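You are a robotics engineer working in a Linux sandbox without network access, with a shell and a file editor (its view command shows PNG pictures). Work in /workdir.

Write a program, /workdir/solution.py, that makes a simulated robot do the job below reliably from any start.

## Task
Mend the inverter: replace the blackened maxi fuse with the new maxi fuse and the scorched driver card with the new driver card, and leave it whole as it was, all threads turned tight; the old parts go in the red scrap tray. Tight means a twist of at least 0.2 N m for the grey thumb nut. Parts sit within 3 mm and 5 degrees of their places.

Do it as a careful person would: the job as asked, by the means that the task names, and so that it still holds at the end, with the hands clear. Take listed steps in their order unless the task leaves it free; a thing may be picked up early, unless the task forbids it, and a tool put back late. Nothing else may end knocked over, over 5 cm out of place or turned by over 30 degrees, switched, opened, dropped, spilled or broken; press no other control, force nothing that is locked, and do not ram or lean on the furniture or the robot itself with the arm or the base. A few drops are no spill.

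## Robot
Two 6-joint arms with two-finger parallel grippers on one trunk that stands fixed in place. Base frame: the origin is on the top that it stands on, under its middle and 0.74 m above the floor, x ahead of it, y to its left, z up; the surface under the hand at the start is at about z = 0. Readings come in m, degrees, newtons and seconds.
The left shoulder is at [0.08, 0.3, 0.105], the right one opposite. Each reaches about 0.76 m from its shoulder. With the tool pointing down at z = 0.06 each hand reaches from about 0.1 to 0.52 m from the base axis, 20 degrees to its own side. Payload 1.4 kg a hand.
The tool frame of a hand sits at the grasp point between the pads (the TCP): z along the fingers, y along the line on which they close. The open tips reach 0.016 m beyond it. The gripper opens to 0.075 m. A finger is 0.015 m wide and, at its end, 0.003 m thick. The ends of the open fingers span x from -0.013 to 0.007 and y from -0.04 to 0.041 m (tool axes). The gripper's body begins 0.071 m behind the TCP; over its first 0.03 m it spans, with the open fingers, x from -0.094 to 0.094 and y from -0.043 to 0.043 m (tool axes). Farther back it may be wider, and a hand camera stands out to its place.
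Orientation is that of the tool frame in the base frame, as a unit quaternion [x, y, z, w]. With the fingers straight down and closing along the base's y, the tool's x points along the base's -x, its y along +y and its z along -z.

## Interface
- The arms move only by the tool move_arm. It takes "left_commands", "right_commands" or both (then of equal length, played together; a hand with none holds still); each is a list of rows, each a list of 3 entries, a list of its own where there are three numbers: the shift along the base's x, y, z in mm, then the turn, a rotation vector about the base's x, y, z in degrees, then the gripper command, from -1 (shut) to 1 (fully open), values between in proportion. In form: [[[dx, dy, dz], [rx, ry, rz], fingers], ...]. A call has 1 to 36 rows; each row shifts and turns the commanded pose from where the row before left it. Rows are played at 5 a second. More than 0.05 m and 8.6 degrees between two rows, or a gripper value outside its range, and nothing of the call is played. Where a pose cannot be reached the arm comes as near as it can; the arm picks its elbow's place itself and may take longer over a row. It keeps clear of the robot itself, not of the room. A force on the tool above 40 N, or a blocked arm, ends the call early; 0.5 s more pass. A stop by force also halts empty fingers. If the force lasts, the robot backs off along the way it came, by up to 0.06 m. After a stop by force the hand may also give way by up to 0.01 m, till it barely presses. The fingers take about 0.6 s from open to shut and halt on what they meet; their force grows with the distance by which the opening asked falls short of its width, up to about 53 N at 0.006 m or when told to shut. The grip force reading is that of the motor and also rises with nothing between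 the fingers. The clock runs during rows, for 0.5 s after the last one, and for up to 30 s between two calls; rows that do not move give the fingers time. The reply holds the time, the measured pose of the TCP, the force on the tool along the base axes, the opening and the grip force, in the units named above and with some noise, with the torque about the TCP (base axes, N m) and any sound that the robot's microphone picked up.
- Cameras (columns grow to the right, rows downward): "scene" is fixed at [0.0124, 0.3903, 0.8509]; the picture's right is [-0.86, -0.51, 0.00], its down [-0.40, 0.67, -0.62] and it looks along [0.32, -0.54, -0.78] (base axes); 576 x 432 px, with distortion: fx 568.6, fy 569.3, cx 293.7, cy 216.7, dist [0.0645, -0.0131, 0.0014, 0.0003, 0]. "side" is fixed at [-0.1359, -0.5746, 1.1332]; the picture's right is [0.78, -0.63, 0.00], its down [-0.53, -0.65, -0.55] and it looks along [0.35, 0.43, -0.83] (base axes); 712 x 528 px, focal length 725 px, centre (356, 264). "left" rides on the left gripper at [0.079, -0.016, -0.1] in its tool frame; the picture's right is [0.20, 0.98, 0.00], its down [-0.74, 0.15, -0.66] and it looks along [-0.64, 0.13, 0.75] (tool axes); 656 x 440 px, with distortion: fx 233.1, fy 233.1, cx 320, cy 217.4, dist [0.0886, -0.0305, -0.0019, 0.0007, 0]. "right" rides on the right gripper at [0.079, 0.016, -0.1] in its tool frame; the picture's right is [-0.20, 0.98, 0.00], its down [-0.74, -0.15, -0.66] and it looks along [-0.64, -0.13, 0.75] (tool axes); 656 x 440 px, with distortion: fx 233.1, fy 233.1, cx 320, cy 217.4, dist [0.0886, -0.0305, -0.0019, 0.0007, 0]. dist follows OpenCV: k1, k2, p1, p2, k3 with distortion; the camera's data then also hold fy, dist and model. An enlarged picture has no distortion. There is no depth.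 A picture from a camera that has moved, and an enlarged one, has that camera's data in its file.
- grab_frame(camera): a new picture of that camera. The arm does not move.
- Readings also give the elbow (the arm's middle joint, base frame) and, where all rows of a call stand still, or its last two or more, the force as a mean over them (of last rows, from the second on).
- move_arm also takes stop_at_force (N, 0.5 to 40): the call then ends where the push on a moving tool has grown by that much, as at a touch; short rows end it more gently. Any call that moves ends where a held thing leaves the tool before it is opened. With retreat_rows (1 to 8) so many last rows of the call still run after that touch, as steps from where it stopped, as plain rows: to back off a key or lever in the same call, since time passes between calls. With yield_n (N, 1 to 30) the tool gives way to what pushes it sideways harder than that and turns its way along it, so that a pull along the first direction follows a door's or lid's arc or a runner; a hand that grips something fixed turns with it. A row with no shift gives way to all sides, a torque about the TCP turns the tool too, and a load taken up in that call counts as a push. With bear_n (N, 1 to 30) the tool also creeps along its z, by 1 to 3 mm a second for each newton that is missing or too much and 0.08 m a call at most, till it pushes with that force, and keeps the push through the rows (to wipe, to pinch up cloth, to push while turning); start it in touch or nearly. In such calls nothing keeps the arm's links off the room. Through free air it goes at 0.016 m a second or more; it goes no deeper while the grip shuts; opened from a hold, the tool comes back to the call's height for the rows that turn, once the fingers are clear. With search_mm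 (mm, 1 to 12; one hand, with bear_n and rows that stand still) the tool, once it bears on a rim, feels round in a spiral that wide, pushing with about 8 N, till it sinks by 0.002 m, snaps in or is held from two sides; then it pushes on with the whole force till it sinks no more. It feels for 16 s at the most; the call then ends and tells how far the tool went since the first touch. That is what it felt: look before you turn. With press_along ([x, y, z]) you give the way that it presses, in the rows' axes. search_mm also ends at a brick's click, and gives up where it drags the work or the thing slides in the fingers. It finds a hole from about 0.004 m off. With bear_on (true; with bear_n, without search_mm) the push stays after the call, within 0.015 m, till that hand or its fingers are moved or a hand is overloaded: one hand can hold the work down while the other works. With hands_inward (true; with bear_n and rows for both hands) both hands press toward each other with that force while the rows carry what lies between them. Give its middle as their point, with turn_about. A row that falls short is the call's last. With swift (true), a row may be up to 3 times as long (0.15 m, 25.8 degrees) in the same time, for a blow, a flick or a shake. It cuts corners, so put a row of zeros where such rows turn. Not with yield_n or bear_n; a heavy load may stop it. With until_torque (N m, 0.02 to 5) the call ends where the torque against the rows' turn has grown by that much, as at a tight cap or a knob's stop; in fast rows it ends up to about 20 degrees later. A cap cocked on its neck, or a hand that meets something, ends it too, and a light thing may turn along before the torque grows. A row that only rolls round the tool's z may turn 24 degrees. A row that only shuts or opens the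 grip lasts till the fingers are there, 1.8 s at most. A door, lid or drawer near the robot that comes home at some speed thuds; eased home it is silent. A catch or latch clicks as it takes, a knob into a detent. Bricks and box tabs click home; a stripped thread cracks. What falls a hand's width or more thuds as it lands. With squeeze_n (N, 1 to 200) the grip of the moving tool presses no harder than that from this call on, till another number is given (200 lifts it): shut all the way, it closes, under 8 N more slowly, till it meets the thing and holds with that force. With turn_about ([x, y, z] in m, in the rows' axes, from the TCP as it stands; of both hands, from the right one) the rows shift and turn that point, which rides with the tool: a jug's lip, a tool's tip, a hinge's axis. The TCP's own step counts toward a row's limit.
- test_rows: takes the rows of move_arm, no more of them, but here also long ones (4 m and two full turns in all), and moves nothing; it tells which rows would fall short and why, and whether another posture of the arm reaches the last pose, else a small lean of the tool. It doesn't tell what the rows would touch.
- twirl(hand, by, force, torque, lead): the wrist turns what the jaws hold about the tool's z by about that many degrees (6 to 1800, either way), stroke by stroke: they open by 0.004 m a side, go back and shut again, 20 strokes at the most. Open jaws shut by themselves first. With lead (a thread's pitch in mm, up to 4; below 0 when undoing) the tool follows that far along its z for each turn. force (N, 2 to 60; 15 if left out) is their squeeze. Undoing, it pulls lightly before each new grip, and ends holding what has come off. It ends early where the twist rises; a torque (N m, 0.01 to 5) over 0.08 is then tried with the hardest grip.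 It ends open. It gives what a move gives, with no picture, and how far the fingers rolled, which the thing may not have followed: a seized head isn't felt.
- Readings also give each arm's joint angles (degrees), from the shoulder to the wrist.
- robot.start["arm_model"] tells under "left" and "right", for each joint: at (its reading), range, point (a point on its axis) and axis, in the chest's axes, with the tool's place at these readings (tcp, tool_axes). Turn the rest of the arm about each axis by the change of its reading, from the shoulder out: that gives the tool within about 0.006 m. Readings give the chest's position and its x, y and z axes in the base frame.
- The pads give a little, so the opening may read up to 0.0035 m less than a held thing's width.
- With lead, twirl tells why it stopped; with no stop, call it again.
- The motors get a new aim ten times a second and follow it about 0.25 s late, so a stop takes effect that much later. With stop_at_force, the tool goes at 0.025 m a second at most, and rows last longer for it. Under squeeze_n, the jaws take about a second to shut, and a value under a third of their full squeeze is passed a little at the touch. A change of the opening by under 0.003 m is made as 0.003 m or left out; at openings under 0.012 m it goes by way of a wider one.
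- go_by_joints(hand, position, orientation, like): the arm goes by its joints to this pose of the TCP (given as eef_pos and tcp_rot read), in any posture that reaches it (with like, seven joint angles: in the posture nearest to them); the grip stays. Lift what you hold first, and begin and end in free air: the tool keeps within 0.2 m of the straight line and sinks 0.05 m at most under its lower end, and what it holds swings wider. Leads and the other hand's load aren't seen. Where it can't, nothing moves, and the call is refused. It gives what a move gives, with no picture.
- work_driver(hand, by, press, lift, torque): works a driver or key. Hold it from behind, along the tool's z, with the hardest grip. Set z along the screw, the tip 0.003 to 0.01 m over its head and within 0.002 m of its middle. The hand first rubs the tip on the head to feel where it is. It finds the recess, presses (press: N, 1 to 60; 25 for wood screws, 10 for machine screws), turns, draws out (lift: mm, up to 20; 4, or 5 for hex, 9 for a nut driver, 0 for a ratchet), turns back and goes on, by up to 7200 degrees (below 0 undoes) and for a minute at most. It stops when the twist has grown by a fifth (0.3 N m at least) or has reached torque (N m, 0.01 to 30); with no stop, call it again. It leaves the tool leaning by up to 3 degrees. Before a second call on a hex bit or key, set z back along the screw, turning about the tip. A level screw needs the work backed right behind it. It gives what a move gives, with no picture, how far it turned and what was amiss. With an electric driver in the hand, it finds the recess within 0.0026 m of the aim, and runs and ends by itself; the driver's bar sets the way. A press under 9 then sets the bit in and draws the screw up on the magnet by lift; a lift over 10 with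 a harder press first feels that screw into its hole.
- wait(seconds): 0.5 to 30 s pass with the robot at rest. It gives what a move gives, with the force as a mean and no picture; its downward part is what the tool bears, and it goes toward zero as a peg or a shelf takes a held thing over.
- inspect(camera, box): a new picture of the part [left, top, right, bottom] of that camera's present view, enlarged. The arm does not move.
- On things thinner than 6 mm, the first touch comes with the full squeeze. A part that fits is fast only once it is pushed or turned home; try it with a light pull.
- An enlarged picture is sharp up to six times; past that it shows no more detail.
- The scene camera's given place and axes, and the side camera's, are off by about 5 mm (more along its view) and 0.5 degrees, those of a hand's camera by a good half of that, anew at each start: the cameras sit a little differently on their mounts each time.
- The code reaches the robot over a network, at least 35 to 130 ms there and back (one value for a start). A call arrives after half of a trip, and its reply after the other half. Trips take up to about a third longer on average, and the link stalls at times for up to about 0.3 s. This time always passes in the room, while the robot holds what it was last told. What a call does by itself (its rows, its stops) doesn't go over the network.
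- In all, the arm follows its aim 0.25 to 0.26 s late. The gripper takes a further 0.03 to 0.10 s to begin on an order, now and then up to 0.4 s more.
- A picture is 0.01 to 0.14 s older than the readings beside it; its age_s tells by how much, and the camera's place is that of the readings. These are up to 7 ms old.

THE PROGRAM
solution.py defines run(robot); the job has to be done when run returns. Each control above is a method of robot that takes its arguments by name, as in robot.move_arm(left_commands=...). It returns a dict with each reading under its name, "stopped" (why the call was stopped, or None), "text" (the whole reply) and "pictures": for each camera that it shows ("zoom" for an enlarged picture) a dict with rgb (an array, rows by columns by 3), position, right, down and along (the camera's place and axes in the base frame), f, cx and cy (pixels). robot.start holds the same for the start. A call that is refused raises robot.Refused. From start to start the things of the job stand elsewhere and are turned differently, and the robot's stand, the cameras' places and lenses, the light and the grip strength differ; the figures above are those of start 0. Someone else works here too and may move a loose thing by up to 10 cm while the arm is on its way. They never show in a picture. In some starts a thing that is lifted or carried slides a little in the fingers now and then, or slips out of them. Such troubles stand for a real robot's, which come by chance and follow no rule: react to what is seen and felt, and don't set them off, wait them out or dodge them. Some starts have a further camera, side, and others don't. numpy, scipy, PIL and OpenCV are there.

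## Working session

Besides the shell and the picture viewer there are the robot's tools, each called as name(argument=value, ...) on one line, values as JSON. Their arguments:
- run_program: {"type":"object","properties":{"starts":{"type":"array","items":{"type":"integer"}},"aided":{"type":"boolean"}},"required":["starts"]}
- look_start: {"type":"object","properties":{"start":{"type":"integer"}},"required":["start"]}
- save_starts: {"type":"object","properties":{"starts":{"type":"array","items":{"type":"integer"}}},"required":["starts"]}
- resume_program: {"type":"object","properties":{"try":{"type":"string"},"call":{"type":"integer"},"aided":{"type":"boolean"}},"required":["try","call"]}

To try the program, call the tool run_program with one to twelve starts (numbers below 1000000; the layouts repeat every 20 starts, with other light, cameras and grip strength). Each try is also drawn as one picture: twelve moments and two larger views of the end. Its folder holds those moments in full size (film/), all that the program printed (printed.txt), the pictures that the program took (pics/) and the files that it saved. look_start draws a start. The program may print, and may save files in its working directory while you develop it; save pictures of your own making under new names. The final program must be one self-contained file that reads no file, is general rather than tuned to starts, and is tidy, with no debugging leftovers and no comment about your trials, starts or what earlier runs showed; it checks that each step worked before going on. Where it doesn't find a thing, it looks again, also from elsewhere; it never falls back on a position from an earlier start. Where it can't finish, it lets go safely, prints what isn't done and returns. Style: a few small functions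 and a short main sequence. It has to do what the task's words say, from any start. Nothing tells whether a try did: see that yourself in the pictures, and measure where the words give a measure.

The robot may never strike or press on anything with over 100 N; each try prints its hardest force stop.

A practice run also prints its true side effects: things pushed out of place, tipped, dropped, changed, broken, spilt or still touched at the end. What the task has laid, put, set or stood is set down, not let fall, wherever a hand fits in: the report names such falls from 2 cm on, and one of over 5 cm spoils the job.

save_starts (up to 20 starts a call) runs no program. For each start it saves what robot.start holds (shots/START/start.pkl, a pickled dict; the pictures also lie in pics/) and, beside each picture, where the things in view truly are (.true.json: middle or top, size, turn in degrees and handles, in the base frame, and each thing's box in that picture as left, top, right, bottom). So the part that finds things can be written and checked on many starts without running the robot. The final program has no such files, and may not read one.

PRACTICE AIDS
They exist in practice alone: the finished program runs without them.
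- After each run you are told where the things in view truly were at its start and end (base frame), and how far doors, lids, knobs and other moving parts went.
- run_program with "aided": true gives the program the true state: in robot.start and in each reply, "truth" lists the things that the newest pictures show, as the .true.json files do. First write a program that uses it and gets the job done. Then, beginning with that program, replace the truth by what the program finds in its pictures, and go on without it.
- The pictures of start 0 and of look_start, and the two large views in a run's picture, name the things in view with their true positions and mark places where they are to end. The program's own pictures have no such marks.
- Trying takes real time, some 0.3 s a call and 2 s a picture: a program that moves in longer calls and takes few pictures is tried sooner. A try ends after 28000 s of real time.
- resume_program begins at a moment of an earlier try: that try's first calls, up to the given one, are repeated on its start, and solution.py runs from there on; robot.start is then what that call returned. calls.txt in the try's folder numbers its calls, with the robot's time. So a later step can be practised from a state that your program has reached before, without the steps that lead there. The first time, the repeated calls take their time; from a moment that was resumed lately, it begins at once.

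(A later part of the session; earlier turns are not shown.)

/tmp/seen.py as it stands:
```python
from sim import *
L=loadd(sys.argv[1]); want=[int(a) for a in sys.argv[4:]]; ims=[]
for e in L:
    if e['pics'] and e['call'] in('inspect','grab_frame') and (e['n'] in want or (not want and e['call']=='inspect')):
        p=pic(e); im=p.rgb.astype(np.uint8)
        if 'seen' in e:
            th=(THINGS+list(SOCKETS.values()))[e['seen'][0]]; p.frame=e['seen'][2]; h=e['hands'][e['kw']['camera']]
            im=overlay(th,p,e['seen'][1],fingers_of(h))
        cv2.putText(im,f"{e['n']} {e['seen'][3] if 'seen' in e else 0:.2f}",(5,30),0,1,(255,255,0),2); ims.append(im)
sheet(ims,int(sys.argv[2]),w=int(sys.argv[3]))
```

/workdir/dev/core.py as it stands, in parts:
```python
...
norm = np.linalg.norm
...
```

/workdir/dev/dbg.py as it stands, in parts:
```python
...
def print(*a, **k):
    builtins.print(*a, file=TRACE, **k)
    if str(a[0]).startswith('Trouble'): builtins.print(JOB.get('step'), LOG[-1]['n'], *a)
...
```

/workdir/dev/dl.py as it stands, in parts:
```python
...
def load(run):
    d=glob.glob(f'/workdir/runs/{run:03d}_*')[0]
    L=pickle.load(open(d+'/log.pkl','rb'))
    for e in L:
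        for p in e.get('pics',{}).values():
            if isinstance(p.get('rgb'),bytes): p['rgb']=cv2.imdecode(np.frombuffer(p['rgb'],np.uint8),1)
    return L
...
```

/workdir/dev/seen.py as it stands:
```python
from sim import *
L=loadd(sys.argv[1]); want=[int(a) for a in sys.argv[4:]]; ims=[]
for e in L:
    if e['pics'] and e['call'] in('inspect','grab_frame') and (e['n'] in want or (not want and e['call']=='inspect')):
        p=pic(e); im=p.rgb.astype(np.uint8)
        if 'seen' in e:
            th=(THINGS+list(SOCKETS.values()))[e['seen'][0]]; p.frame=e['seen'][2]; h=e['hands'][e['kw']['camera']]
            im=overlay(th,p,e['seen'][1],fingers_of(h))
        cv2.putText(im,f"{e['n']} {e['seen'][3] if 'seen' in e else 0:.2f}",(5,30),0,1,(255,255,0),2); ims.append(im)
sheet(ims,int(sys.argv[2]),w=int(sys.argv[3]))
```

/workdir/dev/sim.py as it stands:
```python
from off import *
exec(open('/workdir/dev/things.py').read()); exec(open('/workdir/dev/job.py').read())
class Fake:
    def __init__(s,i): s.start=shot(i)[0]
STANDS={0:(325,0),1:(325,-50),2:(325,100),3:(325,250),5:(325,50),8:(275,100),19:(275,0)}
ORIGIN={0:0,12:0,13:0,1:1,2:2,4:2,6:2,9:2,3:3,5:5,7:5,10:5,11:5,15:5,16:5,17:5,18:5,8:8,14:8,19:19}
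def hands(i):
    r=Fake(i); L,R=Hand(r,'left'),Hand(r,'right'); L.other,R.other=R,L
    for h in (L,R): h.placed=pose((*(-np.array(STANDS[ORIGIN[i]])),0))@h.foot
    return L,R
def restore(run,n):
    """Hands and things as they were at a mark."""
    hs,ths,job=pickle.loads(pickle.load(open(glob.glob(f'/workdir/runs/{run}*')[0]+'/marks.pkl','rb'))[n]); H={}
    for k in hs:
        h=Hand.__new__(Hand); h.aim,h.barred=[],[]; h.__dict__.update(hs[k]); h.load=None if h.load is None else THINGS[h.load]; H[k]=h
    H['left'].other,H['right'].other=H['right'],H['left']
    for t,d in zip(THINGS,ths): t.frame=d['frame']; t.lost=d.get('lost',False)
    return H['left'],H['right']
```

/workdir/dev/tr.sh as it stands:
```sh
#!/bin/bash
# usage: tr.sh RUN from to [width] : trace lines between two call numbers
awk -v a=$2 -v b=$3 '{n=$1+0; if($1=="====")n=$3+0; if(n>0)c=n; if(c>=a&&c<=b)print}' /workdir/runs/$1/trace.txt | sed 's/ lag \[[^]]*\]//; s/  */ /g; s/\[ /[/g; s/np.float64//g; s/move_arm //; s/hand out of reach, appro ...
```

```bash
cd /workdir && export PYTHONPATH=$PYTHONPATH:/workdir/dev && dev/tr.sh 037_start103 934 1003 150 | grep -v "fix\|glide" | head -50; python3 dev/seen.py 037_start103 3 520 806 896 907 >/dev/null; grep "seen nut" runs/037_start103/trace.txt | sed -n 5,24p | cut -c1-140
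```

```text
934 push [0. 0. 5.] l p[51.2 93.6 112.2] F [-0.3 1.2 -3.9] w 24.7 56.0
935 push [0. 0. 6.] l p[52.2 93.5 119.9] F [0.2 0.7 -3.2] w 24.7 56.0
945 settle True l p[58. 78.9 118.5] e[0. -0.3 -0.3][0. -0.6 -0.1] F [-5.5 1.5 -2.8] w 24.7 55.9
947 push [-0. -0. -4.] l p[59.6 79.3 106. ] F [-0.7 0.4 4.9] w 24.7 56.0
950 push [0. 0. 5.] l p[53.5 92. 112.4] F [1.2 -0.1 -3.1] w 24.7 55.8
951 push [0. 0. 6.] l p[53.6 92.3 120.7] F [-0.6 0.5 -4.3] w 24.7 55.7
962 settle False l p[53.6 79.2 118.5] e[-0.3 -0.1 -0.3][0.1 -0.4 0. ] F [1.6 0.1 -2.9] w 24.7 55.9
964 push [-0. -0. -4.] l p[52.7 79.3 105.6] F [0.4 -0.6 7.7] w 24.7 56.1
967 push [0. 0. 5.] l p[45.8 96. 110. ] F [0.1 0.6 -3.7] w 24.7 55.1
968 push [0. 0. 6.] l p[46.1 96.1 117.4] F [-1.5 -0.6 -3.9] w 24.7 55.9
979 settle False l p[57.4 81.9 119.4] e[1.4 0.7 0.5][0.2 -0.7 -0. ] F [5.1 -1.4 2. ] w 24.7 56.0
981 push [-0. -0. -4.] l p[55. 80.5 105.8] F [1.2 0. 7. ] w 24.7 56.1
984 push [0. 0. 5.] l p[45.7 96.1 108.2] F [-1.1 -0.5 -3.9] w 24.7 55.2
985 push [0. 0. 6.] l p[45.8 96.4 115.5] F [0.1 -0.1 -3.5] w 24.7 56.3
994 settle True l p[56. 77. 118.6] e[0. -0.2 -0.2][0.2 -0.4 -0.1] F [-2.4 0.3 -2.9] w 24.7 55.6
996 push [-0. -0. -4.] l p[56.8 75.9 101. ] F [-1.3 -1.2 2.6] w 24.7 55.7
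999 push [0. 0. 5.] l p[52. 91.6 107.5] F [-0.2 -0.2 -4.1] w 24.7 55.8
1000 push [0. 0. 6.] l p[53.3 91.6 114.3] F [-0.4 1.2 -3. ] w 24.7 55.4
chose gap 12.0 cost 1.8 46 yaw 10 pitch 15 [109.9 109.5 32. ] 
391 seen nut 0.72 [152.2 -84.1  38.6   0.7   0.4 -16.9] change [ 1.8 -0.9 -4. ] [0.5 0.2 0. ]
795 seen nut 0.92 [120.6 113.   24.5  -0.3   1.2  -0.4] change [ 2.5  0.  -0.5] [-0.3  1.2 -0.4]
806 seen nut 0.91 [-51.   87.  125.7  -1.1   0.1  11.7] change [ 1.5  0.4 -1.5] [-1.   0.1  0.3]
896 seen nut 0.96 [149.   56.3  25.4   0.1   0.5   0.2] change [-1.2  0.2  0.4] [0.1 0.5 0.2]
907 seen nut 0.22 [ 51.7  85.8 120.2  -1.1   1.8   8. ] change [ 1.2 -0.2 -1.9] [-1.2  1.4 -0.1]
907 seen nut 0.31 [ 55.5  87.4 116.7   1.3  -0.6   7.4] change [ 5.2  1.7 -5.4] [ 1.3 -0.9 -0.8]
1006 seen nut 0.75 [116.  110.3  42.2   2.6  -2.9   9. ] change [-1.3 -0.9  1.2] [ 1.7 -2.2 -0.5]
1017 seen nut 0.96 [114.2 110.6  25.   -0.2   0.6 -83.5] change [-4.3 -1.6  5. ] [ -0.2   0.6 -83.5]
1017 seen nut 0.95 [114.6 109.8  26.7   0.2  -0.    0.2] change [ 0.4 -0.8  1.7] [ 0.2 -0.   0.2]
1017 seen nut 0.87 [118.5 109.9  25.6  -0.7  46.1   0.2] change [ 0.2 -0.2  0.6] [-0.5  0.1  0.4]
1017 seen nut 0.92 [118.8 110.2  27.3  -5.7  45.3  13.9] change [ 0.7 -0.7  2.3] [ 0.2 -0.4 -0.4]
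1017 seen nut 0.74 [118.1 110.9  26.7 -11.5  43.9  28.3] change [ 0.4 -0.9  1.6] [ 0.7 -0.9 -0.2]
1017 seen nut 0.59 [117.6 111.4  27.2 -16.2  43.2  41.9] change [ 0.3 -1.   2.1] [ 1.5  0.1 -1.2]
1017 seen nut 0.36 [117.1 111.5  27.1 -22.9  41.4  56.4] change [ 0.6 -1.6  2.1] [ 0.9  0.2 -0.6]
1017 seen nut 0.31 [116.1 112.9  26.5 -28.5  39.6  70.2] change [ 0.4 -0.5  1.4] [ 0.7  0.9 -1.1]
1017 seen nut 0.28 [114.3 113.8  25.1 -35.8  35.   85.1] change [-0.3  0.3  0.1] [ 0.7 -0.4  0.4]
1017 seen nut 0.33 [114.  113.1  26.7 -41.   31.7  98.8] change [ 0.3 -0.4  1.7] [ 0.8  0.4 -0.1]
1017 seen nut 0.32 [113.3 112.6  24.5 -46.2  27.7 112.5] change [ 0.4 -0.5 -0.5] [ 0.6  1.  -0.5]
1017 seen nut 0.33 [112.1 112.3  26.  -53.3  19.9 127. ] change [ 0.  -0.1  1. ] [ 1.5 -0.2  1.2]
1017 seen nut 0.32 [111.4 112.1  25.6 -56.6  18.3 139.1] change [-0.3  0.2  0.6] [-0.8  1.9 -1.8]
```

View /tmp/m.png

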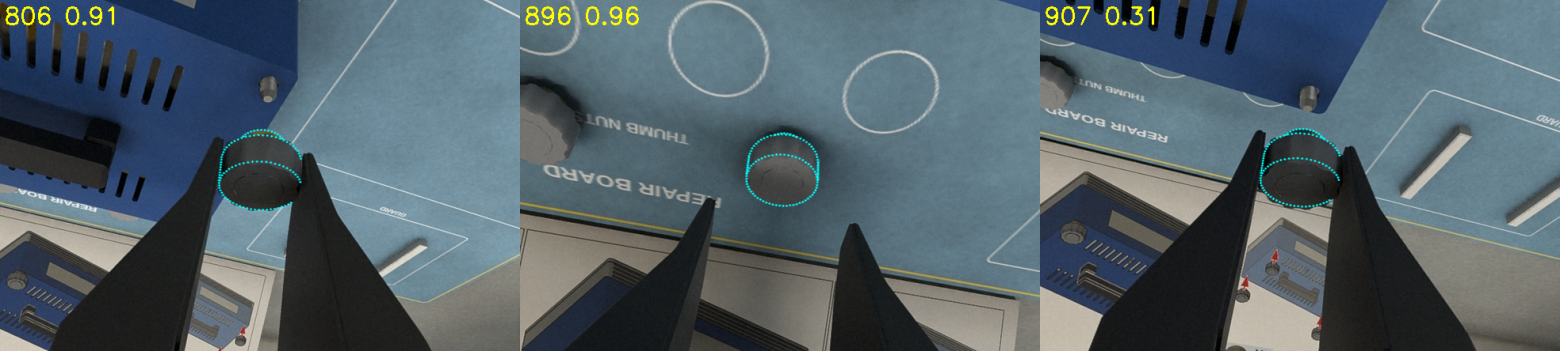

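```bash
cd /workdir && export PYTHONPATH=$PYTHONPATH:/workdir/dev && python3 - <<'EOF'
from sim import *
ims=[]
for run,ns in (('037_start103',(996,1100)),('037_start102',(735,960))):
    L=pickle.load(open(f'/workdir/runs/{run}/log.pkl','rb'))
    c=[(e['n'],k) for e in L if ns[0]<=e['n']<=ns[1] for k in e['pics'] if e['call']=='grab_frame']
    print(run,c)
EOF
ls runs/037_start103/film
```

```text
037_start103 [(1005, 'left'), (1016, 'left'), (1021, 'left'), (1037, 'left'), (1040, 'left'), (1052, 'left'), (1063, 'left'), (1080, 'left'), (1093, 'left')]
037_start102 [(739, 'right'), (747, 'right'), (751, 'right'), (792, 'left'), (958, 'left')]
00_0s.png
01_61s.png
02_136s.png
03_266s.png
04_508s.png
05_700s.png
06_863s.png
07_1181s.png
08_1624s.png
09_1999s.png
10_2336s.png
11_2618s.png
```

```bash
cd /workdir && export PYTHONPATH=$PYTHONPATH:/workdir/dev && python3 - <<'EOF'
from sim import *
ims=[]
for run,ns in (('037_start103',(1005,1016,1037)),('037_start102',(751,792,958))):
    L={e['n']:e for e in pickle.load(open(f'/workdir/runs/{run}/log.pkl','rb'))}
    for n in ns:
        p=list(L[n]['pics'].values())[0]; im=cv2.imdecode(np.frombuffer(p['rgb'],np.uint8),1)[...,::-1].copy(); cv2.putText(im,f'{run[-3:]} {n}',(5,20),0,.7,(0,255,255),2); ims.append(im)
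cv2.imwrite('/tmp/m.png',np.vstack([np.hstack(ims[:3]),np.hstack(ims[3:])]))
EOF
```

```text
(no output)
```

View /tmp/m.png

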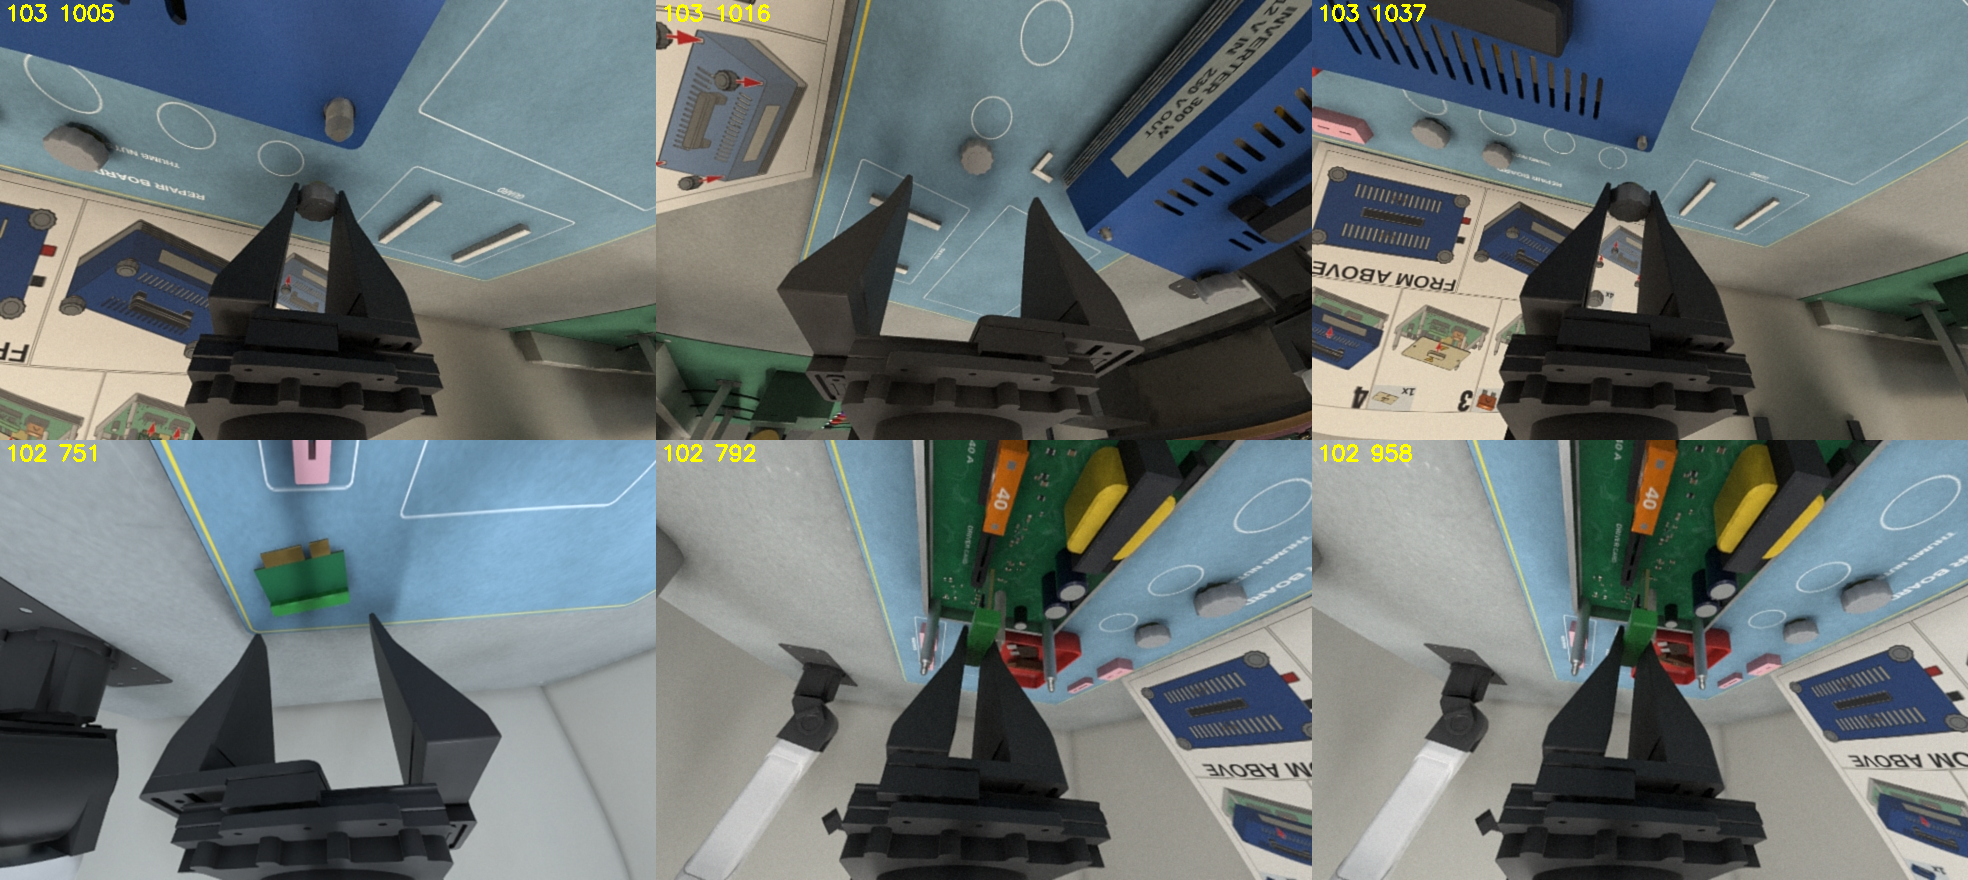

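```bash
cd /workdir && export PYTHONPATH=$PYTHONPATH:/workdir/dev && cat > /tmp/ch2.py <<'EOF'
from sim import *
np.set_printoptions(precision=0,suppress=True,linewidth=200)
for run in sys.argv[1:]:
  for d in sorted(glob.glob(f'/workdir/runs/{run}_*')):
    L=pickle.load(open(d+'/log.pkl','rb')); M=pickle.load(open(d+'/marks.pkl','rb')); o=pickle.loads(M[max(M)])[2]['origin']
    steps=sorted((n,pickle.loads(b)[2]['step']) for n,b in M.items()); ev={}
    for e in L:
        for t in e.get('truth') or []:
            if 'chassis' in t['name']:
                c=np.r_[1000*np.array(t['centre'])-o-(0,6.4,48),t['yaw']+90,t.get('tilt') or 0]
                if c[4]>=1 or abs(c[:4]).max()>1.8:
                    s=max([s for n,s in steps if n<e['n']],default=0); ev.setdefault(s,[]).append((e['n'],c))
    print(d[14:],' | '.join(f"s{s}: {len(v)}x tilt<={max(c[4] for _,c in v):.0f} xy<={max(norm(c[:2]) for _,c in v):.0f} ({v[0][0]}-{v[-1][0]})" for s,v in ev.items()))
EOF
python3 /tmp/ch2.py 033 037 2>&1 | cut -c1-330; dev/tr.sh 037_start102 340 404 130 | grep -v "settle\|jaws"
```

```text
033_start41 
033_start45 
033_start47 
033_start54 
033_start56 
033_start57 
033_start58 
033_start59 
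033_start60 
033_start62 s5: 5x tilt<=2 xy<=2 (387-399)
033_start63 
033_start64 
037_start102 s5: 50x tilt<=3 xy<=3 (348-427) | s6: 24x tilt<=1 xy<=1 (428-451) | s7: 21x tilt<=1 xy<=1 (452-472) | s10: 18x tilt<=2 xy<=2 (731-748) | s11: 909x tilt<=2 xy<=2 (749-1657)
037_start103 s4: 3x tilt<=1 xy<=1 (287-289) | s15: 638x tilt<=2 xy<=13 (997-1634)
037_start105 s17: 1x tilt<=1 xy<=1 (1152-1152)
037_start106 
037_start108 s5: 2x tilt<=1 xy<=1 (419-420) | s16: 2x tilt<=1 xy<=1 (1202-1203)
037_start109 
037_start112 
037_start113 
037_start114 
037_start115 
037_start116 
037_start117 
367 push [0. 0. 5.] l p[50.4 -86.4 106.6] F [-10. 9.3 -8.1] w 25.2 28.2
376 push [0. 0. 5.] l p[54.1 -86.9 107.5] F [-10.6 10.8 -8.7] w 24.9 28.5
384 push [0. 0. 5.] l p[52.3 -88.5 106.9] F [-10. 9.9 -9.3] w 24.9 28.6
393 push [0. 0. 5.] l p[53.3 -87.1 107.9] F [-9.6 9.1 -9.5] w 24.9 28.3
401 push [0. 0. 5.] l p[54.3 -87. 107.1] F [-10. 9.6 -9.9] w 25.2 28.5
```

```bash
cd /workdir && dev/tr.sh 037_start102 322 416 140 | head -75; python3 - <<'EOF'
import pickle,numpy as np
L=pickle.load(open('/workdir/runs/037_start102/log.pkl','rb'))
for e in L:
    if 344<=e['n']<=360 or 397<=e['n']<=404:
        t=[t for t in e['truth'] if 'chassis' in t['name']]
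        print(e['n'],e['call'],len(e['kw'].get('left_commands',[])),e['hands']['left']['true'][:3,3].round(1),e.get('left_wrist_force'),t and (t[0]['centre'],t[0].get('tilt')))
EOF
```

```text
325 settle True l p[53.2 -85.5 102.4] e[0.4 -0.4 0.9][-0.6 -0.6 0.2] F [2. -3.1 2.1] w 58.0 0.0
326 jaws 21 l p[53.3 -85.3 102.3] F [1.4 -2.1 3.3] w 25.2 28.4
328 jaws 58 l p[52. -88.5 103.2] F [-3.1 1.7 -2.6] w 58.3 0.0
332 settle True l p[52.2 -84.7 103.6] e[-0.7 0.5 1.4][-0.6 -0.7 0.2] F [2.2 -3.8 0.4] w 58.3 0.1
333 jaws 21 l p[52.5 -85.3 103.5] F [1. -2.4 -0.2] w 24.9 28.4
335 jaws 58 l p[51.8 -87.7 101.2] F [-7.4 6.2 -4.2] w 58.0 0.0
339 settle True l p[52.9 -84.6 101.2] e[0. 0.5 -1.5][-0.1 -0.4 0.3] F [1.9 -2.5 -0.6] w 58.0 0.1
340 jaws 21 l p[53.3 -84.9 101.4] F [2.9 -5.5 -0.5] w 24.9 28.5
342 jaws 58 l p[51.2 -87.2 99.1] F [-7. 5.5 -3.2] w 58.0 0.1
346 settle True l p[53.1 -86.1 103.6] e[0.2 -0.9 0.2][-0.4 -0.7 0.3] F [6.9 -6.6 2.3] w 58.0 0.1
347 jaws 21 l p[52.6 -85.4 103. ] F [6.9 -7.9 1.9] w 24.9 28.1
349 jaws 58 l p[56. -89.5 103. ] F [-6.4 6.9 -4.6] w 58.0 0.2
354 settle True l p[52.6 -84.4 103.6] e[-0.3 0.8 -0.4][-0.6 -0.2 0.1] F [6.3 -6. 2.3] w 58.0 0.0
355 jaws 21 l p[52.8 -85.5 103.4] F [4. -3.7 0.2] w 24.9 28.8
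357 jaws 58 l p[55.8 -90.7 103.9] F [-6.3 7.4 -4.7] w 58.0 0.2
364 settle True l p[52.5 -85.5 104.9] e[-0.4 -0.3 0.3][-0.4 -0.6 0.4] F [4. -3.9 2.4] w 58.0 0.0
365 jaws 21 l p[52.6 -85.7 105. ] F [3.1 -3.4 2.6] w 25.2 28.0
367 push [0. 0. 5.] l p[50.4 -86.4 106.6] F [-10. 9.3 -8.1] w 25.2 28.2
369 jaws 58 l p[50.3 -88.1 105.9] F [-5. 5.3 -5.3] w 58.0 0.1
373 settle True l p[51.7 -85.4 105.6] e[-1.2 -0.2 0.4][-0.4 -0.5 0.2] F [-1.6 -0.6 -2.4] w 58.0 0.0
374 jaws 21 l p[51.9 -85.3 105.9] F [-4.1 0.5 -1.3] w 24.9 28.6
376 push [0. 0. 5.] l p[54.1 -86.9 107.5] F [-10.6 10.8 -8.7] w 24.9 28.5
378 jaws 58 l p[54.1 -87.8 106.2] F [-5.4 4. -3.5] w 58.0 0.0
381 settle True l p[53.8 -85.8 105.7] e[0.9 -0.6 -0.1][-0.5 -0.5 0.1] F [5.7 -4.9 1.8] w 58.0 0.1
382 jaws 21 l p[53.4 -85.3 105.7] F [4.1 -5.2 1.4] w 24.9 28.6
384 push [0. 0. 5.] l p[52.3 -88.5 106.9] F [-10. 9.9 -9.3] w 24.9 28.6
386 jaws 58 l p[51.9 -90.8 107. ] F [-4.9 6. -3.9] w 58.0 0.1
390 settle True l p[53.2 -84.5 106.6] e[0.3 0.7 0.4][-0.5 -0.5 0.2] F [2.1 -3.1 -0.7] w 58.0 0.1
391 jaws 21 l p[53. -84.9 107.6] F [-0.4 -1.2 -0.2] w 24.9 28.3
393 push [0. 0. 5.] l p[53.3 -87.1 107.9] F [-9.6 9.1 -9.5] w 24.9 28.3
395 jaws 58 l p[54.3 -91. 111. ] F [-5.1 6.3 -3.9] w 58.0 0.1
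398 settle True l p[54.2 -86.3 106.5] e[1.3 -1.1 0.2][-0.7 -0.7 0.1] F [5.8 -5.6 1.8] w 58.0 0.0
399 jaws 21 l p[52.5 -85.5 108.1] F [3. -4.8 0.6] w 25.2 27.9
401 push [0. 0. 5.] l p[54.3 -87. 107.1] F [-10. 9.6 -9.9] w 25.2 28.5
403 jaws 58 l p[55.7 -91.2 111.1] F [-5.8 6.8 -3.9] w 58.0 0.1
411 settle False l p[53. -85.1 105.7] e[0.1 0.1 -0.5][-0.3 -0.6 0.1] F [2.8 -2.7 1.3] w 58.0 0.0
412 jaws 21 l p[53.5 -86.4 105. ] F [0.2 0.7 1.7] w 24.9 28.5
414 push [0. 0. 5.] l p[60.6 -94.6 121.5] F [-1.4 -0.1 -4. ] w 24.9 28.3
415 push [0. 0. 6.] l p[67.6 -100.4 134.1] F [-0.1 -0.3 -3.4] w 24.9 28.2
344 move_arm 3 [ 61.3 -94.7 106.5] [6.7, -6.8, 2.2] ([0.325, 0.106, 0.048], 0)
345 move_arm 3 [ 53.2 -86.7  98. ] [4.5, -5.9, 1.4] ([0.325, 0.106, 0.048], 0)
346 move_arm 3 [ 53.  -86.6 101.7] [6.9, -6.6, 2.3] ([0.325, 0.106, 0.048], 0)
347 move_arm 1 [ 53.1 -86.1 103.6] [6.9, -7.9, 1.9] ([0.325, 0.106, 0.048], 0)
348 move_arm 13 [ 52.6 -85.4 103. ] [-13.6, 16.3, 0.6] ([0.326, 0.106, 0.049], 2)
349 move_arm 1 [ 52.  -86.6 102.5] [-6.4, 6.9, -4.6] ([0.325, 0.106, 0.048], 0)
350 move_arm 13 [ 56.  -89.5 103. ] [-7.9, 5.7, -4.4] ([0.325, 0.106, 0.048], 0)
351 move_arm 3 [ 62.4 -96.7 107.5] [6.3, -5.7, 1.8] ([0.325, 0.106, 0.048], 0)
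352 move_arm 3 [ 56.9 -91.2  99. ] [5.6, -5.4, 2.0] ([0.325, 0.106, 0.048], 0)
353 move_arm 3 [ 51.2 -84.7 103.8] [-5.8, 5.1, -1.8] ([0.325, 0.106, 0.048], 0)
354 move_arm 3 [ 54.5 -86.2 104.9] [6.3, -6.0, 2.3] ([0.325, 0.106, 0.048], 0)
355 move_arm 1 [ 52.6 -84.4 103.6] [4.0, -3.7, 0.2] ([0.325, 0.106, 0.048], 0)
356 move_arm 13 [ 52.8 -85.5 103.4] [-13.7, 17.5, 0.5] ([0.326, 0.106, 0.049], 1)
357 move_arm 1 [ 50.8 -87.3 103.4] [-6.3, 7.4, -4.7] ([0.325, 0.106, 0.048], 0)
358 move_arm 13 [ 55.8 -90.7 103.9] [-8.7, 6.1, -5.6] ([0.325, 0.106, 0.048], 0)
359 move_arm 3 [ 60.9 -95.4 108.2] [5.2, -6.1, 2.0] ([0.325, 0.106, 0.048], 0)
360 move_arm 3 [ 53.2 -87.9 100. ] [3.5, -4.8, 0.4] ([0.325, 0.106, 0.048], 0)
397 move_arm 3 [ 63.2 -97.5 108.9] [5.7, -6.4, 2.2] ([0.327, 0.106, 0.049], 2)
398 move_arm 3 [ 56.5 -91.1 100.1] [5.8, -5.6, 1.8] ([0.327, 0.106, 0.049], 2)
399 move_arm 1 [ 54.2 -86.3 106.5] [3.0, -4.8, 0.6] ([0.326, 0.106, 0.049], 1)
400 move_arm 13 [ 52.5 -85.5 108.1] [-11.3, 13.8, -0.4] ([0.328, 0.106, 0.05], 3)
401 move_arm 3 [ 54.2 -87.1 105.7] [-10.0, 9.6, -9.9] ([0.327, 0.106, 0.05], 3)
402 move_arm 2 [ 54.3 -87.  107.1] [-7.5, 9.3, -3.9] ([0.327, 0.106, 0.049], 2)
403 move_arm 1 [ 53.  -87.2 106.8] [-5.8, 6.8, -3.9] ([0.327, 0.106, 0.049], 2)
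404 move_arm 13 [ 55.7 -91.2 111.1] [-8.7, 5.7, -5.5] ([0.327, 0.106, 0.049], 2)
```

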